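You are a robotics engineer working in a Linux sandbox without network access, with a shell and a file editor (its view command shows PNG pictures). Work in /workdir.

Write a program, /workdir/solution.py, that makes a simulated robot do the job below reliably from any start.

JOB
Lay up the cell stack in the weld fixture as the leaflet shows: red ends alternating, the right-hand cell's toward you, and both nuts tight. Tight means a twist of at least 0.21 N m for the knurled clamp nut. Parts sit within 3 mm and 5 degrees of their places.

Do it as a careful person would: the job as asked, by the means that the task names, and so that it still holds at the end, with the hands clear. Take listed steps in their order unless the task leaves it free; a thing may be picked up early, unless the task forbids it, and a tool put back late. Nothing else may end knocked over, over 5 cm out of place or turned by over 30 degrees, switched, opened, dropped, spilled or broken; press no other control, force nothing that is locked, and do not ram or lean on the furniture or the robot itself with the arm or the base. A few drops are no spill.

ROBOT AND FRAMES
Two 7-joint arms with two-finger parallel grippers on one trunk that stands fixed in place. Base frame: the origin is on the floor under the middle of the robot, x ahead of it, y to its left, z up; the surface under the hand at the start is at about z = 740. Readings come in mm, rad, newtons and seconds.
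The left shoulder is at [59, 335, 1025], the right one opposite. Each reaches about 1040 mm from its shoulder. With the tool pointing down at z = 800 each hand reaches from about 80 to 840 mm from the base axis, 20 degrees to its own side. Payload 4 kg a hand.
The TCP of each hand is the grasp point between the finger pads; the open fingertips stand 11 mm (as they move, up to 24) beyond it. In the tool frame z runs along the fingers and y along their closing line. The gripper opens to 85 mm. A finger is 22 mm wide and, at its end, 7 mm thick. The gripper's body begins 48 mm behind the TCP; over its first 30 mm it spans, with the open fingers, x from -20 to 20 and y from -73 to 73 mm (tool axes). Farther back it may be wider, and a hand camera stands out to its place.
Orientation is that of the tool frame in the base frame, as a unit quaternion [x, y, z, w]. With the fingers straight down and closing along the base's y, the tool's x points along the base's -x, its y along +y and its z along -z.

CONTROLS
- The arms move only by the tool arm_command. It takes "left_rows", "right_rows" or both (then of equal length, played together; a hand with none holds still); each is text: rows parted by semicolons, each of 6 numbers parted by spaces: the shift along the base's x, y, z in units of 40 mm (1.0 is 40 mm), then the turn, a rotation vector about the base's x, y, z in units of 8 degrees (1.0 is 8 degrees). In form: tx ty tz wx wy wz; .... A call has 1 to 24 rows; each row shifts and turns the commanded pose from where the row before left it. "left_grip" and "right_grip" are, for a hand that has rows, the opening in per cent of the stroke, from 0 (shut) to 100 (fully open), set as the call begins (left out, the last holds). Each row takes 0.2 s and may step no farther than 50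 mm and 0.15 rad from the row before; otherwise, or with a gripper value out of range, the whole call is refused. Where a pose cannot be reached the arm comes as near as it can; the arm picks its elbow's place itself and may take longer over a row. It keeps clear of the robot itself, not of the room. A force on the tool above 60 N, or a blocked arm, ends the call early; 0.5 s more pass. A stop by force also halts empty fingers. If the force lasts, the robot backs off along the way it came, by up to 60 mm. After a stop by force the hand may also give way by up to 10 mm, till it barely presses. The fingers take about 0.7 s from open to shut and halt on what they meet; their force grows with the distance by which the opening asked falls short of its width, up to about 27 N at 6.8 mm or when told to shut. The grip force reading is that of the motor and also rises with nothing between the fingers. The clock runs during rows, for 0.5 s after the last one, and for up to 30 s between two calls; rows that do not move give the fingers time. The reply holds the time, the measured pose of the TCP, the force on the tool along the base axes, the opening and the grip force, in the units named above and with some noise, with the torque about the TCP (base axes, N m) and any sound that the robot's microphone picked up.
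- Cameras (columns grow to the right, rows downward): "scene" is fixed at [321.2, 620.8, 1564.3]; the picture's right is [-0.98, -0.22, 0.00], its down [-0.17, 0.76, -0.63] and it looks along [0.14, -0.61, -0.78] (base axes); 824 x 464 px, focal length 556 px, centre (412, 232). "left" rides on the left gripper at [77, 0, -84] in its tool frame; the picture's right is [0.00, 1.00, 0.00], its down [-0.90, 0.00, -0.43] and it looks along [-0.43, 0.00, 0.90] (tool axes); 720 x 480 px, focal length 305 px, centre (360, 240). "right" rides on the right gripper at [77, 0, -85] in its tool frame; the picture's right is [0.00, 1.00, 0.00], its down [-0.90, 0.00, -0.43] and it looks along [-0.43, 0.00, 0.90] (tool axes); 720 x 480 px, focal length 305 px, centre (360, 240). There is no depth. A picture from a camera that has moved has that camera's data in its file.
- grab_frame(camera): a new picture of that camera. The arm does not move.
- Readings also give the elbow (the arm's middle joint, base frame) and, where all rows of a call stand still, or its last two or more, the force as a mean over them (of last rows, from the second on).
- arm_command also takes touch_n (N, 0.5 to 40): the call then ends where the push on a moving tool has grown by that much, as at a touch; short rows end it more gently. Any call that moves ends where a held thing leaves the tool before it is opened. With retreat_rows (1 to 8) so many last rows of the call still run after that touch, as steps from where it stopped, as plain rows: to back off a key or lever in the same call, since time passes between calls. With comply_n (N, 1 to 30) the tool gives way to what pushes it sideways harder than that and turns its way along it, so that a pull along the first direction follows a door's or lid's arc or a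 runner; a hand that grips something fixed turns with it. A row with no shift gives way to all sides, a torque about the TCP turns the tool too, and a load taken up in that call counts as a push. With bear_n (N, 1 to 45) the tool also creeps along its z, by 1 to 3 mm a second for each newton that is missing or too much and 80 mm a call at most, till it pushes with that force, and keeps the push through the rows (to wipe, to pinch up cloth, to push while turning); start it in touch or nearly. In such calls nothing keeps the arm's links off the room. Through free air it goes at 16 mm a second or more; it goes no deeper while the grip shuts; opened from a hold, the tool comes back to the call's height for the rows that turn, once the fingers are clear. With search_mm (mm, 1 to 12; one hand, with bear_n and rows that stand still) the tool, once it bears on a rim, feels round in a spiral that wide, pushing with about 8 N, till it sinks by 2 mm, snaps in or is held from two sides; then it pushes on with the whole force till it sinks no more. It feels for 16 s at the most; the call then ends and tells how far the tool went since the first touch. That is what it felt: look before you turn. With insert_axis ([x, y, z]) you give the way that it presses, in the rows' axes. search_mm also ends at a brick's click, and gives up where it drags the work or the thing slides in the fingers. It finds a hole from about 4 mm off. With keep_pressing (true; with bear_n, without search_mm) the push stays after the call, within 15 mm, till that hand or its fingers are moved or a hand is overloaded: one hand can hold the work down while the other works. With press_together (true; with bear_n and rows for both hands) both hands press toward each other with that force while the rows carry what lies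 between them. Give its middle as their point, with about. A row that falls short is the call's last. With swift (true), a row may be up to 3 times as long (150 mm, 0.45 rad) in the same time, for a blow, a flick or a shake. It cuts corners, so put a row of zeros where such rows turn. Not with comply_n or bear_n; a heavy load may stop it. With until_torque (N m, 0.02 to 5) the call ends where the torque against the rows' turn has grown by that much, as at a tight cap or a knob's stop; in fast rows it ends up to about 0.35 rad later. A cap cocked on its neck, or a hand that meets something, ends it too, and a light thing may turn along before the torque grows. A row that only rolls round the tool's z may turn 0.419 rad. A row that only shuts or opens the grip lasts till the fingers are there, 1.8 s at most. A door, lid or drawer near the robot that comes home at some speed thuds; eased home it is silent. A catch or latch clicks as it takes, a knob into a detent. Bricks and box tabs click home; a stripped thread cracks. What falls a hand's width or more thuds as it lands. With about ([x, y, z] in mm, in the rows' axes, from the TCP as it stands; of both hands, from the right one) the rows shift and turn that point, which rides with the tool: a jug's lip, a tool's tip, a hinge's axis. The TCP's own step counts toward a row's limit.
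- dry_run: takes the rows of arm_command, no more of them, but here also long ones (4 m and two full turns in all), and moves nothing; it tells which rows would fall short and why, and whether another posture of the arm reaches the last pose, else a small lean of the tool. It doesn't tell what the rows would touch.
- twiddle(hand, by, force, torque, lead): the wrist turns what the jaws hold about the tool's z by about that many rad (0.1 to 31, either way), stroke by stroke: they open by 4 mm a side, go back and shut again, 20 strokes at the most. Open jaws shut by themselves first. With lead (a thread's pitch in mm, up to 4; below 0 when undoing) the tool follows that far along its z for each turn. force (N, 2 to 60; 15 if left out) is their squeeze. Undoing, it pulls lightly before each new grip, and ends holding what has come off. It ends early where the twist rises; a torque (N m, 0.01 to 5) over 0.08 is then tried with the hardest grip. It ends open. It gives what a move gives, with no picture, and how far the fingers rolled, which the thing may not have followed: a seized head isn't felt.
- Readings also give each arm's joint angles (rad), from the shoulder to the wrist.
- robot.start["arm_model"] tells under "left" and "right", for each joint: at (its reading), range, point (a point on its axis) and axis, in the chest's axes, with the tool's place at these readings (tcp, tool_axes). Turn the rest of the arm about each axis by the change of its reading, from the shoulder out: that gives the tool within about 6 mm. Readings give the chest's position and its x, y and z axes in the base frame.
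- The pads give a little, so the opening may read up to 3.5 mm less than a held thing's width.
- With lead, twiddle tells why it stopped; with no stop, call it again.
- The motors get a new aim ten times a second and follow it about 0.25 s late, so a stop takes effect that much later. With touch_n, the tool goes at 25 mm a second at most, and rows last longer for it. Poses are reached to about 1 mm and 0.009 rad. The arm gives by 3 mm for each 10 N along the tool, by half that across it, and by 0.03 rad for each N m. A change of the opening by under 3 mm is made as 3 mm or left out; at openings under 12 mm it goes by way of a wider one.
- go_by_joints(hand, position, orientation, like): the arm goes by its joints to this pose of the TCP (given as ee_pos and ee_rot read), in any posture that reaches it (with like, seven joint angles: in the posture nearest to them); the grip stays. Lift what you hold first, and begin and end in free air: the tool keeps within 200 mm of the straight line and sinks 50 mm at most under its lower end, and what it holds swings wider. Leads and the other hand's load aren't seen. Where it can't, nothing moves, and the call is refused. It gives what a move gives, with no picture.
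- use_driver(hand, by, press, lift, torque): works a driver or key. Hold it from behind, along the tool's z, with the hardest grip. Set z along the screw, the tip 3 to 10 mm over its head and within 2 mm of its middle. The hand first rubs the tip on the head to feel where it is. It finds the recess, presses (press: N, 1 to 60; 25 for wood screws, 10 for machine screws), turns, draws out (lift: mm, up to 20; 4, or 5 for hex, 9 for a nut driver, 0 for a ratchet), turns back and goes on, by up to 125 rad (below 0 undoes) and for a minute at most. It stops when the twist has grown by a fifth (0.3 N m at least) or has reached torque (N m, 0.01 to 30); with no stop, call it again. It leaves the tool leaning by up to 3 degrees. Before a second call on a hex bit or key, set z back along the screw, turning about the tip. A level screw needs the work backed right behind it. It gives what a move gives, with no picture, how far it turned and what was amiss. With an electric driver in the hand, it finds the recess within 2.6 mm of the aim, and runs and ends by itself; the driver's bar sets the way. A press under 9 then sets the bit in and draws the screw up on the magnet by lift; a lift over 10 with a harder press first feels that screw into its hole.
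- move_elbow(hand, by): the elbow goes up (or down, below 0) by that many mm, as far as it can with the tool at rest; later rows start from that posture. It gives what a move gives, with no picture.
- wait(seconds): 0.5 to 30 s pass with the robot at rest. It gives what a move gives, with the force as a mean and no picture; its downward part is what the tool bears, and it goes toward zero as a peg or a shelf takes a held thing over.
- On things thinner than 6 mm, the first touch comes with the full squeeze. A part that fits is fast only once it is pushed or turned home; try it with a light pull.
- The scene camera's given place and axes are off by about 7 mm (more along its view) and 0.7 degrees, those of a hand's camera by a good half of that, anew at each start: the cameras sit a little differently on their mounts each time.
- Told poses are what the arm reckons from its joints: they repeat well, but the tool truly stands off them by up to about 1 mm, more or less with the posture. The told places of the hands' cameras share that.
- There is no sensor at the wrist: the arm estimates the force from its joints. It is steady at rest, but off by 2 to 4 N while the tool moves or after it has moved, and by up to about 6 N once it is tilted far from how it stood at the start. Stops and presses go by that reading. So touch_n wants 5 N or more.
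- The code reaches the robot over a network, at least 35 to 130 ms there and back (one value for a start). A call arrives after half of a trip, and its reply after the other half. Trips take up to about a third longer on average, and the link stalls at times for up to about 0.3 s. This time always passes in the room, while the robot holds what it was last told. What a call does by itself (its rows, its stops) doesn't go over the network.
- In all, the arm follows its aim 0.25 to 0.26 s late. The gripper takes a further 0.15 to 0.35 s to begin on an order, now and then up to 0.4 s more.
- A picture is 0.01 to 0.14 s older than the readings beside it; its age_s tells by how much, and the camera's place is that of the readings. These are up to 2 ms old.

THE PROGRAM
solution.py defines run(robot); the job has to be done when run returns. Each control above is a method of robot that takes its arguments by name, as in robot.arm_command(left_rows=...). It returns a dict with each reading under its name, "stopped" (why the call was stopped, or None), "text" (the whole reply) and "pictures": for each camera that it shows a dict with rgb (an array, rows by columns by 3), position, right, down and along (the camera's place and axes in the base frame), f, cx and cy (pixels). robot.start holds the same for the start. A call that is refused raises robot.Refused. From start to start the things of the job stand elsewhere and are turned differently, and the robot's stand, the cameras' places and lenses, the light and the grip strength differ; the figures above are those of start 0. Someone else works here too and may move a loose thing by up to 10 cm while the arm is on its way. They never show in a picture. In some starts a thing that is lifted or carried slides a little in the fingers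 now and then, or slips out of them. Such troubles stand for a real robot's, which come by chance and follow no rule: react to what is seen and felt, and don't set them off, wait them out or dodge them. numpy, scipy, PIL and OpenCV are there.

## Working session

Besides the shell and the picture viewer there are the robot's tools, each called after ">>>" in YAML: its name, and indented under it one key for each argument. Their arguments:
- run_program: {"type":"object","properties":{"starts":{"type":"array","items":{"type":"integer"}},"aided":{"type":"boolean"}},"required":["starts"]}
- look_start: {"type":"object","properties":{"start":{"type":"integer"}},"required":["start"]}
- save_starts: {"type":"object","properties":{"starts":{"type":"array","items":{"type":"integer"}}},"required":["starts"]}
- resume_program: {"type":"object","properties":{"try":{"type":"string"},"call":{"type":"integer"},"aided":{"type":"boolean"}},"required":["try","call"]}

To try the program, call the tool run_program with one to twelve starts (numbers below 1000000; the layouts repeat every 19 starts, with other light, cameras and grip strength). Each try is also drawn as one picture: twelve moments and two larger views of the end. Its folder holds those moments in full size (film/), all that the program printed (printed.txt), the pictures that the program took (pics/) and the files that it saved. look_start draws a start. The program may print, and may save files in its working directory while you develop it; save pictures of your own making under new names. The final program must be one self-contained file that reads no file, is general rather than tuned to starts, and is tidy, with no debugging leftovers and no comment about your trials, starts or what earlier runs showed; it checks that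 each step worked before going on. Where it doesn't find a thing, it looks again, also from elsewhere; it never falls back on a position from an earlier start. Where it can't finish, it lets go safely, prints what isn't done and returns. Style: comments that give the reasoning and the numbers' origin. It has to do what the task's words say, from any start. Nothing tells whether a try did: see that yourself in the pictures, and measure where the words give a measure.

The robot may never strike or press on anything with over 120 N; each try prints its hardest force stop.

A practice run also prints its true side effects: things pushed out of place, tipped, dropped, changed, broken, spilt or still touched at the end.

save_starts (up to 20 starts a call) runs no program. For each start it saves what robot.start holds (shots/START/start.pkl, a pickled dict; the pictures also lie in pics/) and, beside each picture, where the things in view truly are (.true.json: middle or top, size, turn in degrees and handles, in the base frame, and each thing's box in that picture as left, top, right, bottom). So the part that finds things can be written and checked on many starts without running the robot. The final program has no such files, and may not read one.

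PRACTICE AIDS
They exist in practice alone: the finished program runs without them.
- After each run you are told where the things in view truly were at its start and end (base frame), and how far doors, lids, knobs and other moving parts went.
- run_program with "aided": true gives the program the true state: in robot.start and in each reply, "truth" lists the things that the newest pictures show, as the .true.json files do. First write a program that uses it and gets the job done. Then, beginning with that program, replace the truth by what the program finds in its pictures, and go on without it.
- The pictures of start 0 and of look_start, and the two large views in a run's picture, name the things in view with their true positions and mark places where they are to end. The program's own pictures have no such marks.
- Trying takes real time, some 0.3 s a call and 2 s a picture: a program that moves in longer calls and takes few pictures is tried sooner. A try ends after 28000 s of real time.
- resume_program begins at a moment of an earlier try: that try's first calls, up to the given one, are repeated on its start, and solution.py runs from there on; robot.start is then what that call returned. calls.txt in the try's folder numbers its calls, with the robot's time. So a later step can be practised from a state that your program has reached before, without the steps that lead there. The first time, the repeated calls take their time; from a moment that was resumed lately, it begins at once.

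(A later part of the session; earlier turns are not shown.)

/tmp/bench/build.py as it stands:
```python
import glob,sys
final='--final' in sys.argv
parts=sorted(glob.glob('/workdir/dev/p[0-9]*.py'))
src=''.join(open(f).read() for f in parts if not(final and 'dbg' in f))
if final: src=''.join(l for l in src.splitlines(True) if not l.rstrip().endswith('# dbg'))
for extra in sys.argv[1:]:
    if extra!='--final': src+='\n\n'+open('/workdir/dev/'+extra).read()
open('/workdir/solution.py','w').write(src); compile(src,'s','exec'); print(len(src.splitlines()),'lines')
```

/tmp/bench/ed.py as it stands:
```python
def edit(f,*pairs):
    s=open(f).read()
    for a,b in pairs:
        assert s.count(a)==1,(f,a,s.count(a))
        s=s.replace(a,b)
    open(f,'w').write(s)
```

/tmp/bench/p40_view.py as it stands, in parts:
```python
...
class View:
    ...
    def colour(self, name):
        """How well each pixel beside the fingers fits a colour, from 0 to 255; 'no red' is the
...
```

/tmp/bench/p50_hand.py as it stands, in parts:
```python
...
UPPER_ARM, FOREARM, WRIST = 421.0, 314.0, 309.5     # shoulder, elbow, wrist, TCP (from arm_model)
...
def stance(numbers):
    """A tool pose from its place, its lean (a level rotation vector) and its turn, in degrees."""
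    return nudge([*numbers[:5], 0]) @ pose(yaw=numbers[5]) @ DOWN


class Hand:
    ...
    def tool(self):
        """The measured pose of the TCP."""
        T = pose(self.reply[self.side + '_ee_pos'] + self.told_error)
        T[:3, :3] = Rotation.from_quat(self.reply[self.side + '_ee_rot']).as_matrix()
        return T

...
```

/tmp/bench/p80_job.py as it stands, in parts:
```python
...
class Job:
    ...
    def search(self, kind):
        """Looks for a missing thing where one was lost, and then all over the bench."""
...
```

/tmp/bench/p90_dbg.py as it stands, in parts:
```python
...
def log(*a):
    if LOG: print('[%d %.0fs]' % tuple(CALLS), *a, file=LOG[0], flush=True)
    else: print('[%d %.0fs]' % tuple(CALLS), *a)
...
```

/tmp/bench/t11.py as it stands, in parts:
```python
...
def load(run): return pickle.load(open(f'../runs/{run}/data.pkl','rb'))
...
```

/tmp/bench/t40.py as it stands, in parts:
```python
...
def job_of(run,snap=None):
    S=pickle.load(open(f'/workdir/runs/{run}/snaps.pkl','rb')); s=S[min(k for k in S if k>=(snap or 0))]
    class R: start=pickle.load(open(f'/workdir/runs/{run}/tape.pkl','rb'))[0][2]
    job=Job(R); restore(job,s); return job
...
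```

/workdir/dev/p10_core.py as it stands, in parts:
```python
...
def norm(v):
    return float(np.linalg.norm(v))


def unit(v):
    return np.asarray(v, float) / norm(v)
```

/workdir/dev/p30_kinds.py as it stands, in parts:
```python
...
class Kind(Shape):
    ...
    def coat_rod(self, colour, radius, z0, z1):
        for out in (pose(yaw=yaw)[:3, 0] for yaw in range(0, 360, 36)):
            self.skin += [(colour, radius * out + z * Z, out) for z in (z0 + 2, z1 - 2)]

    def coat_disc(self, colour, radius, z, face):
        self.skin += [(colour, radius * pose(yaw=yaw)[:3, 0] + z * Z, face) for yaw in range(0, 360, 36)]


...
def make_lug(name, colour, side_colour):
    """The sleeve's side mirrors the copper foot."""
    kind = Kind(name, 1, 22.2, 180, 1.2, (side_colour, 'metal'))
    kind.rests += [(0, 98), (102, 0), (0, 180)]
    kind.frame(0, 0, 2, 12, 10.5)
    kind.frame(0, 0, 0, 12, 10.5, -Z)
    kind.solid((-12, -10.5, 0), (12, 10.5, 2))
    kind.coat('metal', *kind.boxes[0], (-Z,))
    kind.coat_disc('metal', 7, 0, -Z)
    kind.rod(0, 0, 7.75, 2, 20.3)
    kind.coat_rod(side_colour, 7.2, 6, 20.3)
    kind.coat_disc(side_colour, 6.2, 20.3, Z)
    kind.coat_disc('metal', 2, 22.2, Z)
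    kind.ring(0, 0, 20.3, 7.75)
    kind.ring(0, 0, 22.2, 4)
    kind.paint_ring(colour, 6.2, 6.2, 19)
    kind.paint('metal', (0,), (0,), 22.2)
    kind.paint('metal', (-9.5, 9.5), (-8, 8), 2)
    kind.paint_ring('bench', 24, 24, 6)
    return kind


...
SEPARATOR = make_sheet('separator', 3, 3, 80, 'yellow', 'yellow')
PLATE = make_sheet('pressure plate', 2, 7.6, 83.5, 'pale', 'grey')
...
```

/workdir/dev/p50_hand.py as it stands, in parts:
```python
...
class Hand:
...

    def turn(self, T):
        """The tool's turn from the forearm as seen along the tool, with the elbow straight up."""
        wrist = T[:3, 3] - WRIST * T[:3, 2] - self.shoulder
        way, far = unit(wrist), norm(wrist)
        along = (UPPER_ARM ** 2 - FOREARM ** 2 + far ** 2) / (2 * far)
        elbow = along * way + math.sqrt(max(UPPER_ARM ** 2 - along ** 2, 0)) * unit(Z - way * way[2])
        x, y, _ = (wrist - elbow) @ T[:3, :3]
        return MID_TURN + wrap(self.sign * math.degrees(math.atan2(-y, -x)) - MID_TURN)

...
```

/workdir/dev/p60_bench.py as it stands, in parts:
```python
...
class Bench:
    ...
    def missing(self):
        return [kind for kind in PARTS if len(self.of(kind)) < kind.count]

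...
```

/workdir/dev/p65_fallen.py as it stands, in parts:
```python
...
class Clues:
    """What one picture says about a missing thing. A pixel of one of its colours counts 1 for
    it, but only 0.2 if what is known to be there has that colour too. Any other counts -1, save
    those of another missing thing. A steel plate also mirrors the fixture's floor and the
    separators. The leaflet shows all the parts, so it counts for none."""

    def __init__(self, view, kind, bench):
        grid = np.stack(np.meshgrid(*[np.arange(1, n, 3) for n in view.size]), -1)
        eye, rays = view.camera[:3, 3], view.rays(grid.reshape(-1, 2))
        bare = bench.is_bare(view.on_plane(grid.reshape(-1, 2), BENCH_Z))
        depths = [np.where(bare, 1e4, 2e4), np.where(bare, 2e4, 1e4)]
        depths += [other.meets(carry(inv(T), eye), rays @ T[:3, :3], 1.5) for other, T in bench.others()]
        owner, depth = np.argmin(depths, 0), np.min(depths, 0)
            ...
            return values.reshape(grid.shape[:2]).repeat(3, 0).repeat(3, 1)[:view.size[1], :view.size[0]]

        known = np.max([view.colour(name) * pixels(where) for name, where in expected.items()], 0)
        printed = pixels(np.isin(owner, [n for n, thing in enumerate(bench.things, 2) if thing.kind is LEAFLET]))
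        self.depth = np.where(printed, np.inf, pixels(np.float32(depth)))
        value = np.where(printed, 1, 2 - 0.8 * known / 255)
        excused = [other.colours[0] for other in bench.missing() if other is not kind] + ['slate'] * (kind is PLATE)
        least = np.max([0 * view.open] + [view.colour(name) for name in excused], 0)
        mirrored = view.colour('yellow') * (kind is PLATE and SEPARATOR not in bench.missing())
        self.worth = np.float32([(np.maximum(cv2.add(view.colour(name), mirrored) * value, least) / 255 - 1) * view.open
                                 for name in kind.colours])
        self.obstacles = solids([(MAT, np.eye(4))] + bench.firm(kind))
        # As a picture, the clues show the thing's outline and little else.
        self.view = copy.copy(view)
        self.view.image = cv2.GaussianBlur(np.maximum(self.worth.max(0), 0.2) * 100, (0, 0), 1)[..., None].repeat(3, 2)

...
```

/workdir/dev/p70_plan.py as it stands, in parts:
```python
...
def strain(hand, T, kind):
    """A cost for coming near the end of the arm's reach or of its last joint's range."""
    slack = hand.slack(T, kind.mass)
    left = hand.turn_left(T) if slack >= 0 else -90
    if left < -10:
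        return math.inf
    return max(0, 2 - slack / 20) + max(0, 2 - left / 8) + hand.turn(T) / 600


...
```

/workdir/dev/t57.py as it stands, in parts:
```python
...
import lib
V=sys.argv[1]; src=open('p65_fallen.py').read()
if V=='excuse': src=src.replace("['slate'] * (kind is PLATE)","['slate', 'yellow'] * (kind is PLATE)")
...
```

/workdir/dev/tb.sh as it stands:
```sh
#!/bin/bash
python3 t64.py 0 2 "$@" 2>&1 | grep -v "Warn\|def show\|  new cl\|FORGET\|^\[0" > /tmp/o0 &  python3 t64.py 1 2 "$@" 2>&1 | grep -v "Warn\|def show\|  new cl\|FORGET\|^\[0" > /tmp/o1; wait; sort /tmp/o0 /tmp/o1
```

```bash
cd /workdir/dev; cat > /tmp/e.py <<'E'
from ed import edit
edit('p30_kinds.py',
("""    kind.coat_rod(side_colour, 7.2, 6, 20.3)
""","""    kind.coat_rod(side_colour, 7.2, 6, 20.3)
    kind.coat_rod(side_colour, 7.2, 9, 17.3)
"""),
("""    kind.coat_disc('metal', 2, 22.2, Z)
""",""))
edit('p65_fallen.py',
("""        mirrored = view.colour('yellow') * (kind is PLATE and SEPARATOR not in bench.missing())
        self.worth = np.float32([(np.maximum(cv2.add(view.colour(name), mirrored) * value, least) / 255 - 1) * view.open
                                 for name in kind.colours])
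""","""        own = [np.maximum(view.colour(name), view.colour('yellow') * (name == 'metal' or kind is PLATE and SEPARATOR not in bench.missing()))
               for name in kind.colours]
        self.worth = np.float32([(np.maximum(colour * value, least) / 255 - 1) * view.open for colour in own])
"""),
("""    those of another missing thing. A steel plate also mirrors the fixture's floor and the
    separators. The leaflet shows all the parts, so it counts for none.""","""    those of another missing thing. Copper that mirrors the mat is a dark yellow; a steel plate
    mirrors the fixture's floor and the separators. The leaflet shows all the parts, so it counts
    for none."""))
edit('p50_hand.py',
('''    def turn(self, T):
        """The tool's turn from the forearm as seen along the tool, with the elbow straight up."""
        wrist''','''    def forearm(self, T):
        """The forearm's direction in the tool's axes, with the elbow straight up."""
        wrist'''),
('''        x, y, _ = (wrist - elbow) @ T[:3, :3]
        return MID''','''        return unit(wrist - elbow) @ T[:3, :3]

    def turn(self, T):
        """The tool's turn from the forearm as seen along the tool."""
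        x, y, _ = self.forearm(T)
        return MID'''))
edit('p70_plan.py',
('''    """A cost for coming near the end of the arm's reach or of its last joint's range."""''',
'''    """A cost for coming near the end of the arm's reach or of its last joint's range, or for a
    wrist so straight that it may flip over."""'''),
("""    return max(0, 2 - slack / 20) + max(0, 2 - left / 8) + hand.turn(T) / 600
""","""    bend = math.degrees(math.acos(min(hand.forearm(T)[2], 1)))
    return max(0, 2 - slack / 20) + max(0, 2 - left / 8) + max(0, 6 - bend / 5) + hand.turn(T) / 600
"""))
E
PYTHONPATH=. python3 /tmp/e.py; python3 build.py; python3 lint.py; ./tb.sh "pole lug" "bridge" | cut -c1-150; python3 - <<'E'
from t40 import *
job=job_of('038_start57',0); h=job.hands[0]
for n in ([395.93,-94.85,816.23,0,-51.94,0],[395.93,-94.85,771,0,-51.94,0],[346,-63,771,0,-52,0],[400,-100,780,0,0,0],[500,-60,830,0,-18,0],[300,-60,780,0,-18,0],[700,-60,780,0,-30,0]):
    print(n,round(math.degrees(math.acos(h.forearm(stance(n))[2]))))
E
```

```text
2671 lines
unused run
unused restore
unused __getattr__
black pol OK  034_start48:190 old 0.13 new 0.42  22s
black pol OK  034_start48:241 old 0.13 new 0.38  28s
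black pol OK  036_start54:843 old 0.27 new 0.37  24s
black pol OK  036_start54:852 old 0.27 new 0.36  30s
black pol OK  036_start54:993 old 0.23 new 0.35  25s
black pol OK  036_start57:721 old 0.4 new 0.38  22s
black pol OK  036_start57:730 old 0.45 new 0.42  27s
black pol OK  036_start57:774 old 0.44 new 0.43  27s
black pol OK  036_start57:792 old 0.46 new 0.44  24s
black pol OK  036_start57:824 old 0.31 new 0.44  28s
black pol OK  036_start57:856 old 0.46 new 0.45  31s
black pol OK  036_start57:872 old 0.46 new 0.45  22s
black pol OK  036_start59:850 old 0.44 new 0.38  29s
black pol OK  038_start57:18 old 0.41 new 0.40  26s
black pol OK  038_start57:47 old 0.2 new 0.43  33s
black pol OK  038_start57:56 old 0.19 new 0.42  26s
black pol OK  039_start54:22 old 0.24 new 0.34  22s
black pol OK  039_start54:56 old 0.25 new 0.35  25s
black pol neg 034_start48:223 old 0.23 new 0.30  39s
black pol neg 036_start54:913 old 0.14 new 0.40  24s
black pol neg 038_start57:9 old 0.39 new 0.38  31s
black pol neg 039_start54:12 old 0.15 new 0.38  33s
bridge bu OK  030_start47:574 old 0.51 new 0.57  16s
bridge bu OK  032_start46:144 old 0.42 new 0.42  36s
bridge bu OK  032_start46:270 old 0.4 new 0.40  30s
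bridge bu OK  032_start46:279 old 0.4 new 0.40  23s
bridge bu OK  032_start46:576 old 0.2 new 0.42  33s
bridge bu OK  032_start46:585 old 0.42 new 0.42  25s
bridge bu OK  032_start46:601 old 0.21 new 0.42  30s
bridge bu OK  032_start46:610 old 0.23 new 0.40  29s
bridge bu OK  034_start48:24 old 0.55 new 0.55  19s
bridge bu OK  034_start48:45 old 0.58 new 0.58  14s
bridge bu OK  034_start48:65 old 0.54 new 0.54  14s
bridge bu neg 032_start46:135 old 0.18 new 0.39  25s
red pole  BAD 033_start50:924 old 0.1 new 0.35 (array([492., -76., 861.]), 84, [491.0, -75.0, 862.0], 90) 23s
red pole  OK  033_start50:1011 old 0.12 new 0.32  31s
red pole  OK  034_start48:343 old 0.42 new 0.47  23s
red pole  OK  034_start48:482 old 0.39 new 0.41  31s
red pole  neg 030_start47:710 old 0.04 new 0.12  33s
red pole  neg 033_start50:959 old 0.0 new 0.01  12s
[395.93, -94.85, 816.23, 0, -51.94, 0] 55
[395.93, -94.85, 771, 0, -51.94, 0] 59
[346, -63, 771, 0, -52, 0] 55
[400, -100, 780, 0, 0, 0] 30
[500, -60, 830, 0, -18, 0] 27
[300, -60, 780, 0, -18, 0] 17
[700, -60, 780, 0, -30, 0] 22
```

```bash
cd /workdir/dev; python3 - <<'E'
from t40 import *
import re
tape=pickle.load(open('../runs/036_start58/tape.pkl','rb')); print([np.degrees(j['range']).round() for j in tape[0][2]['arm_model']['right']['joints']] if 'joints' in tape[0][2]['arm_model']['right'] else tape[0][2]['arm_model']['right'].keys())
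for f in sorted(glob.glob('../runs/0[23]*/log.txt')):
    for l in open(f):
        if ' SHORT ' in l:
            m=re.search(r'SHORT (\w+) \[(.*?)\] \((.*?)\) \[(.*?)\]',l); n=np.array(m[2].split(),float); T=stance(n); s=np.array([59,335*(1 if m[1]=='left' else -1),1025])
            print(f[8:19],l.split()[0],m[1],n.round().astype(int),'far',round(norm(T[:3,3]-WRIST*T[:3,2]-s)),np.array(m[4].split(),float).round().astype(int))
E
```

```text
dict_keys(['at', 'range', 'point', 'axis', 'slides', 'tcp', 'tool_axes'])
027_start21 [19 right [ 647 -111  952   11   -1 -275] far 648 [  20   44   11   61  -18   72 -103]
027_start21 [38 right [ 647 -112  952   11   -1 -275] far 647 [ 29  46  31  61 -34  78 -94]
027_start21 [105 right [ 699 -121  825    0    0    0] far 683 [ 17  62  -1  45   1  73 162]
028_start34 [86 left [ 405 -206 1080  -29  -48  195] far 487 [104  37  46 109  97   9 177]
028_start34 [87 left [ 405 -207 1080  -29  -48  195] far 487 [104  37  46 109  97   9 177]
028_start34 [89 left [ 405 -207 1080  -29  -48  195] far 488 [104  37  46 109  97   9 177]
033_start49 [328 right [615 209 853  36 -83 114] far 529 [ 97 118  99  92   1 -16 149]
033_start49 [329 right [619 207 959  36 -83 113] far 507 [ 97 106  98  96  10 -23 153]
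033_start49 [444 left [613 224 847  -6 -93 -94] far 327 [ 78 119  71 134 -34 -62 174]
033_start49 [445 left [610 224 967  -6 -94 -94] far 272 [ 72 110  86 141 -15 -71 168]
033_start49 [553 right [623 188 847  15 -92  99] far 574 [ 60  75  -1  80 127  80 109]
033_start49 [554 right [625 190 970  15 -93  98] far 549 [ 60  65  -1  85 127  76 114]
033_start49 [667 left [613 250 848  15 -92 -81] far 344 [ 85 119  74 131 -28 -38 172]
033_start49 [792 left [628 160 847  15 -92 -81] far 399 [ 94 119  82 121 -17 -18 166]
033_start50 [401 right [327 -20 967 -60   0 -90] far 648 [ 57  49  15  36  -3 118  63]
033_start50 [402 right [ 390   66 1080  -20    8  -71] far 718 [ 57  48  13  36  -2 118  62]
033_start50 [406 right [327 -17 848 -82   0 -90] far 693 [ 81  80  44  51   1 117  46]
033_start50 [407 right [327 -17 988 -73   0 -90] far 671 [ 81  78  42  52   3 117  46]
033_start50 [410 right [327 -16 963 -73  -1 -89] far 670 [ 82  77  43  53   4 117  47]
033_start50 [412 right [327 -15 964 -72  -2 -89] far 668 [ 82  76  43  53   4 117  47]
033_start50 [414 right [327 -15 963 -72  -2 -89] far 668 [ 83  76  46  54   3 117  49]
033_start50 [416 right [328 -13 962 -72  -3 -88] far 667 [ 84  74  46  54   4 117  50]
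033_start50 [418 right [328 -13 962 -71  -4 -88] far 667 [ 85  74  48  54   3 118  51]
033_start50 [420 right [328 -11 961 -71  -4 -88] far 667 [ 85  73  50  55   3 117  53]
033_start50 [422 right [328 -11 961 -71  -5 -88] far 665 [ 86  72  50  55   4 117  53]
033_start50 [424 right [328  -9 960 -70  -5 -87] far 665 [ 87  72  52  55   3 117  55]
033_start53 [463 right [ 54  33 952  -1 -11  -5] far 443 [ 51  34 -70 105  40  75  26]
033_start53 [466 right [ 54  33 952  -1 -11  -5] far 443 [ 41  21 -70 113  32  67  43]
036_start54 [159 left [590 -64 933   0  27   0] far 801 [ 28  68 -34   5  16 112 140]
036_start54 [162 left [ 588 -260  839   61   33   18] far 1084 [ 58  70 -14   3  40  90 129]
038_start57 [229 right [396 -95 816   0 -52   0] far 258 [112  37  62 143 -54 -16 172]
038_start57 [231 right [396 -94 921 -52   0 -90] far 597 [117  38  71 142 -51 -10 171]
```

```bash
cd /workdir/dev; ls; cat p50*.py
```

```text
base.py
build.py
cases.pkl
cv.py
dimfit.py
dims.py
e1.py
e2.py
e3.py
e4.py
e5.py
ed.py
ed2.py
fall.py
lg.sh
lg2.sh
lib.py
lint.py
mkresume.py
mont.py
old_p20.txt
p10_core.py
p20_shape.py
p30_kinds.py
p40_view.py
p50_hand.py
p60_bench.py
p65_fallen.py
p70_plan.py
p80_job.py
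p90_dbg.py
replay.py
resume_extra.py
t1.py
t10.py
t11.py
t12.py
t13.py
t14.py
t15.py
t2.py
t20.py
t21.py
t22.py
t23.py
t24.py
t25.py
t26.py
t27.py
t28.py
t29.py
t3.py
t30.py
t31.py
t32.py
t33.py
t34.py
t35.py
t36.py
t37.py
t4.py
t40.py
t41.py
t42.py
t43.py
t43b.py
t44.py
t45.py
t46.py
t47.py
t48.py
t49.py
t5.py
t50.py
t51.py
t52.py
t53.py
t54.py
t55.py
t56.py
t57.py
t58.py
t59.py
t6.py
t60.py
t61.py
t62.py
t63.py
t64.py
t65.py
t66.py
t67.py
t68.py
t7.py
t70.py
t71.py
t72.py
t73.py
t74.py
t75.py
t76.py
t77.py
t78.py
t79.py
t8.py
t80.py
t9.py
tape.py
tb.sh
tp.py
tx.py
v0.py
v1.py
x_drop.py
x_farm.py
x_one.py
x_piv.py
x_post.py


# ---------------------------------------------------------------- the arms

class Trouble(Exception):
    """A step did not work out as it should."""


class FellShort(Trouble):
    """An arm's joints did not get it to its aim."""


DOWN = pose(pitch=180)
UPPER_ARM, FOREARM, WRIST = 421.0, 314.0, 309.5     # shoulder, elbow, wrist, TCP (from arm_model)
ARM = UPPER_ARM + FOREARM - 15                      # the elbow is never quite straight
OPEN = 85.0
CLEAR_Z = BENCH_Z + 150     # 20 mm over the studs and the finished stack
# The last joint turns the tool through 350 degrees from the forearm's line. The elbow swings
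# outward more readily than inward, which puts the middle of that a little under a half turn.
MID_TURN = 167.5
# A hand rests out of the other's way and higher than the leaflet, with its upper arm well off the
# vertical, where the shoulder could flip. The joint angles are those with the elbow straight up.
REST, REST_JOINTS = (450, 480, 1080, 0, 0, 90), [-0.35, 0.25, 0.0, 1.45, 0.0, 1.44, 1.92]


def stance(numbers):
    """A tool pose from its place, its lean (a level rotation vector) and its turn, in degrees."""
    return nudge([*numbers[:5], 0]) @ pose(yaw=numbers[5]) @ DOWN


class Hand:
    """One arm. Its aim is kept in the frame of its own camera's pictures, so that what is seen
    can be commanded directly, whatever the told poses are off by."""

    def __init__(self, robot, side):
        self.robot, self.side = robot, side
        self.sign = 1 if side == 'left' else -1
        self.shoulder = np.array([59, 335 * self.sign, 1025.0])
        self.rest = stance(np.multiply(REST, (1, self.sign) * 3))
        self.errors = np.zeros(12)          # see View.correct
        self.told_error = np.zeros(3)
        self.far_x = math.inf               # it crosses the bench no farther out than this
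        self.load = self.hold = None        # the thing it holds, and the tool's pose in that thing's frame
        self.held_width = 0.0
        self.note(robot.start)
        self.aim = self.tool

    def note(self, reply):
        self.reply = reply
        self.width = reply[self.side + '_width']
        self.joints = np.degrees(reply[self.side + '_joint angles'])
        self.force = np.array(reply[self.side + '_wrist_force'], float)  # dbg

    def call(self, control, **arguments):
        """Runs one of the robot's controls that move the arm."""
        try:
            self.note(control(**arguments))
        except self.robot.Refused as refusal:
            raise Trouble('a move of the %s arm was refused: %s' % (self.side, refusal))

    @property
    def tool(self):
        """The measured pose of the TCP."""
        T = pose(self.reply[self.side + '_ee_pos'] + self.told_error)
        T[:3, :3] = Rotation.from_quat(self.reply[self.side + '_ee_rot']).as_matrix()
        return T

    def numbers(self, T, near=None):
        """The inverse of stance, with the turn counted near a given one, or else so that the last
        joint is within its range. The forearm points some 30 degrees inward as a rule."""
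        axis = np.cross(-Z, T[:3, 2])
        lean = axis / max(norm(axis), 1e-9) * math.degrees(math.atan2(norm(axis), -T[2, 2]))
        near = self.sign * (self.turn(T) - 30) if near is None else near
        return np.array([*T[:3, 3], *lean[:2], near + wrap(yaw_of(nudge([0, 0, 0, *-lean]) @ T) - near)])

    @property
    def stand(self):
        """The numbers of the aim, with the turn counted as the last joint is wound now."""
        return self.numbers(self.aim, self.sign * (150 - self.joints[6]))

    def slack(self, T, mass=0.0):
        """By how many mm a tool pose is within the arm's length and, with a load of so many kg,
        within its strength: the shoulder stalls at a moment of about 3500 kg mm, toward which the
        arm's own 4.2 kg count at the wrist (three quarters) and at the TCP."""
        tool = T[:3, 3] - self.shoulder
        wrist = tool - WRIST * T[:3, 2]
        moment = 3.13 * norm(wrist[:2]) + (1.04 + mass) * norm(tool[:2])
        return min(ARM - norm(wrist), (3400 - moment) / 4.2)

    def forearm(self, T):
        """The forearm's direction in the tool's axes, with the elbow straight up."""
        wrist = T[:3, 3] - WRIST * T[:3, 2] - self.shoulder
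        way, far = unit(wrist), norm(wrist)
        along = (UPPER_ARM ** 2 - FOREARM ** 2 + far ** 2) / (2 * far)
        elbow = along * way + math.sqrt(max(UPPER_ARM ** 2 - along ** 2, 0)) * unit(Z - way * way[2])
        return unit(wrist - elbow) @ T[:3, :3]

    def turn(self, T):
        """The tool's turn from the forearm as seen along the tool."""
        x, y, _ = self.forearm(T)
        return MID_TURN + wrap(self.sign * math.degrees(math.atan2(-y, -x)) - MID_TURN)

    def turn_left(self, T):
        """About how many degrees the last joint is from the nearer end of its range."""
        return MID_TURN - abs(self.turn(T) - MID_TURN)

    def in_reach(self, T, about, mass=0.0, most=60):
        """The pose leant about a point, wrist toward the shoulder, till the arm is long enough."""
        axis = unit(np.cross(T[:3, 2], about - self.shoulder))
        for lean in range(most + 1):
            leant = nudge([*about, *axis * lean]) @ shifted(T, -about)
            if self.slack(leant, mass) >= 0:
                break
        return leant

    def aloft(self, T):
        """The pose over T at which the fingers and their load clear all that is on the bench."""
        bulk = solids([(make_gripper(round(self.width)), np.eye(4))] + ([(self.load.kind, inv(self.hold))] if self.load else []))
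        for _ in range(3):
            T = shifted(T, max(0, CLEAR_Z - bounds(moved(bulk, T))[0][:, 2].min()) * Z)
            T = self.in_reach(T, T[:3, 3], self.load.kind.mass if self.load else 0)
        return T

    def path(self, goals, pace):
        """Poses, one for each row, from the aim through goals given as numbers. A leg starts and
        ends gently; a row is at most pace mm long, and turns by a fifth as many degrees."""
        poses = [self.aim]
        for a, b in zip([self.stand, *goals], goals):
            length = max(norm(b[:3] - a[:3]), 5 * norm(b[3:] - a[3:])) / pace
            count = math.ceil(length) + (2 if length > 1.3 else 1)
            steps = np.minimum(np.minimum(np.arange(count), np.arange(count)[::-1]) + 1, 2)
            poses += [stance(a + (b - a) * share) for share in np.cumsum(steps) / steps.sum()]
        return poses

    @staticmethod
    def rows(poses):
        return ';'.join(' '.join('%.6f' % n for n in (*(b[:3, 3] - a[:3, 3]) / 40, *turn_of(b @ inv(a)) / 8))
                        for a, b in zip(poses, poses[1:]))

    def command(self, poses, width=None, **options):
        """Plays the poses as rows. Tells whether they ran to their end."""
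        if width is not None:
            options[self.side + '_grip'] = float(np.clip(100 * width / OPEN, 0, 100))
        for i in range(0, len(poses) - 1, 24):
            part = poses[i:i + 25]
            self.call(self.robot.arm_command, **{self.side + '_rows': self.rows(part)}, **options)
            self.aim = part[-1]
            if self.reply['stopped']:
                self.aim = self.tool
            if self.load and self.lost_load():
                raise Trouble('the %s slipped out of the fingers' % self.load.kind.name)
            if self.reply['stopped']:
                return False
        return True

    def lost_load(self):
        return self.width < self.held_width - 2

    def follow(self, poses, width=None):
        """Goes through free air, and checks that it got there."""
        if not self.command(poses, width):
            raise Trouble('the %s arm was stopped: %s' % (self.side, self.reply['stopped']))
        miss = inv(self.aim) @ self.tool
        if norm(miss[:3, 3]) > 8 or norm(turn_of(miss)) > 3:
            log('  SHORT', self.side, self.numbers(self.aim), show(miss), self.joints)  # dbg
            self.aim = self.tool
            raise FellShort('the %s arm fell short of its aim' % self.side)

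    def line(self, goal, pace):
        """The path to a pose close by, turning the short way round."""
        return self.path([self.numbers(goal, self.stand[5])], pace)

    def move(self, goal, pace=30.0, width=None):
        self.follow(self.line(goal, pace), width)

    def feel(self, goal, force=7.0, pace=4.0):
        """Goes slowly toward a pose, and tells whether it touched something on the way."""
        return not self.command(self.line(goal, pace), touch_n=force)

    def cross(self, goal, width):
        """Goes to over a pose at a clear height. A long way or turn keeps off the leaflet."""
        ends = self.stand, self.numbers(self.aloft(goal), self.numbers(goal)[5])
        long = norm((ends[1] - ends[0])[[0, 1, 5]] * (1, 1, 2)) > 120
        way = [np.r_[self.far_x, end[1:]] for end in ends if long and end[0] > self.far_x]
        self.follow([self.aim] + [self.aloft(T) for T in self.path([*way, ends[1]], 33.0)[1:]], width)

    def travel(self, goal, width=None):
        """Goes up, across and down to a pose; the fingers change their opening up there."""
        change = self.numbers(goal, self.stand[5]) - self.stand
        if width is None and norm(change[:2]) < 10 and norm(change[3:]) < 10:
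            self.move(goal)
            return
        if norm(self.aloft(self.aim) - self.aim) > 1:
            self.move(self.aloft(self.aim))
        if self.twisted and not self.load:
            self.untwist()
        try:
            self.cross(goal, width)
        except FellShort:
            self.untwist()
            self.cross(goal, width)
        if norm(self.aim - goal) > 1:
            self.move(goal)

    @property
    def twisted(self):
        """Whether the shoulder or the wrist has flipped over, which leaves it little range."""
        return np.abs(self.joints[[0, 2]]).max() > 100 or abs(self.joints[4]) > 150 or self.joints[5] < 0

    def untwist(self):
        """Goes to rest by the joints, if there is a way. That may sag by 50 mm, so it starts from high up."""
        log('  UNTWIST', self.side, self.joints, self.stand, self.load.kind.name if self.load else '')  # dbg
        with contextlib.suppress(FellShort):
            self.move(self.aloft(shifted(self.aim, max(REST[2] - self.aim[2, 3], 0) * Z)))
        if self.aloft(shifted(self.aim, -50 * Z))[2, 3] < self.aim[2, 3] - 49:
            with contextlib.suppress(Trouble):
                self.call(self.robot.go_by_joints, hand=self.side, position=self.rest[:3, 3].tolist(), like=REST_JOINTS,
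                          orientation=Rotation.from_matrix(self.rest[:3, :3]).as_quat().tolist())
                self.aim = self.tool
        log('  untwisted', self.joints, self.stand)  # dbg

    def grip(self, width):
        self.command([self.aim] * 2, width)

    def allows(self, goals):
        """Asks the robot whether its joints can follow a way through these poses."""
        poses = self.path([self.numbers(goal) for goal in goals], 400.0)
        with contextlib.suppress(self.robot.Refused):       # a way that is too long to be asked about
            return 'fall short' not in self.robot.dry_run(**{self.side + '_rows': self.rows(poses[:25])})['text']
        return True

    def picture(self):
        view = View(self.robot.grab_frame(camera=self.side)['pictures'][self.side], self.width, self.errors)
        self.told_error = self.told_error + view.tool[:3, 3] - self.tool[:3, 3]
        self.aim = view.tool
        if self.load:
            self.load.pose = view.tool @ inv(self.hold)
        return view

    def overlooking(self, target, height, yaw, lean=0.0):
        """A pose from which the camera, so many mm above a point, has it in the open part of its
        picture, between the fingers and the near edge."""
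        T = pose(yaw=yaw) @ pose(pitch=-lean) @ DOWN
        sight = T[:3, :3] @ MOUNT[:3, :3] @ (0, -0.2, 1)
        T = shifted(T, target + sight * height / sight[2] - T[:3, :3] @ MOUNT[:3, 3])
        return self.aloft(self.in_reach(T, target))
```

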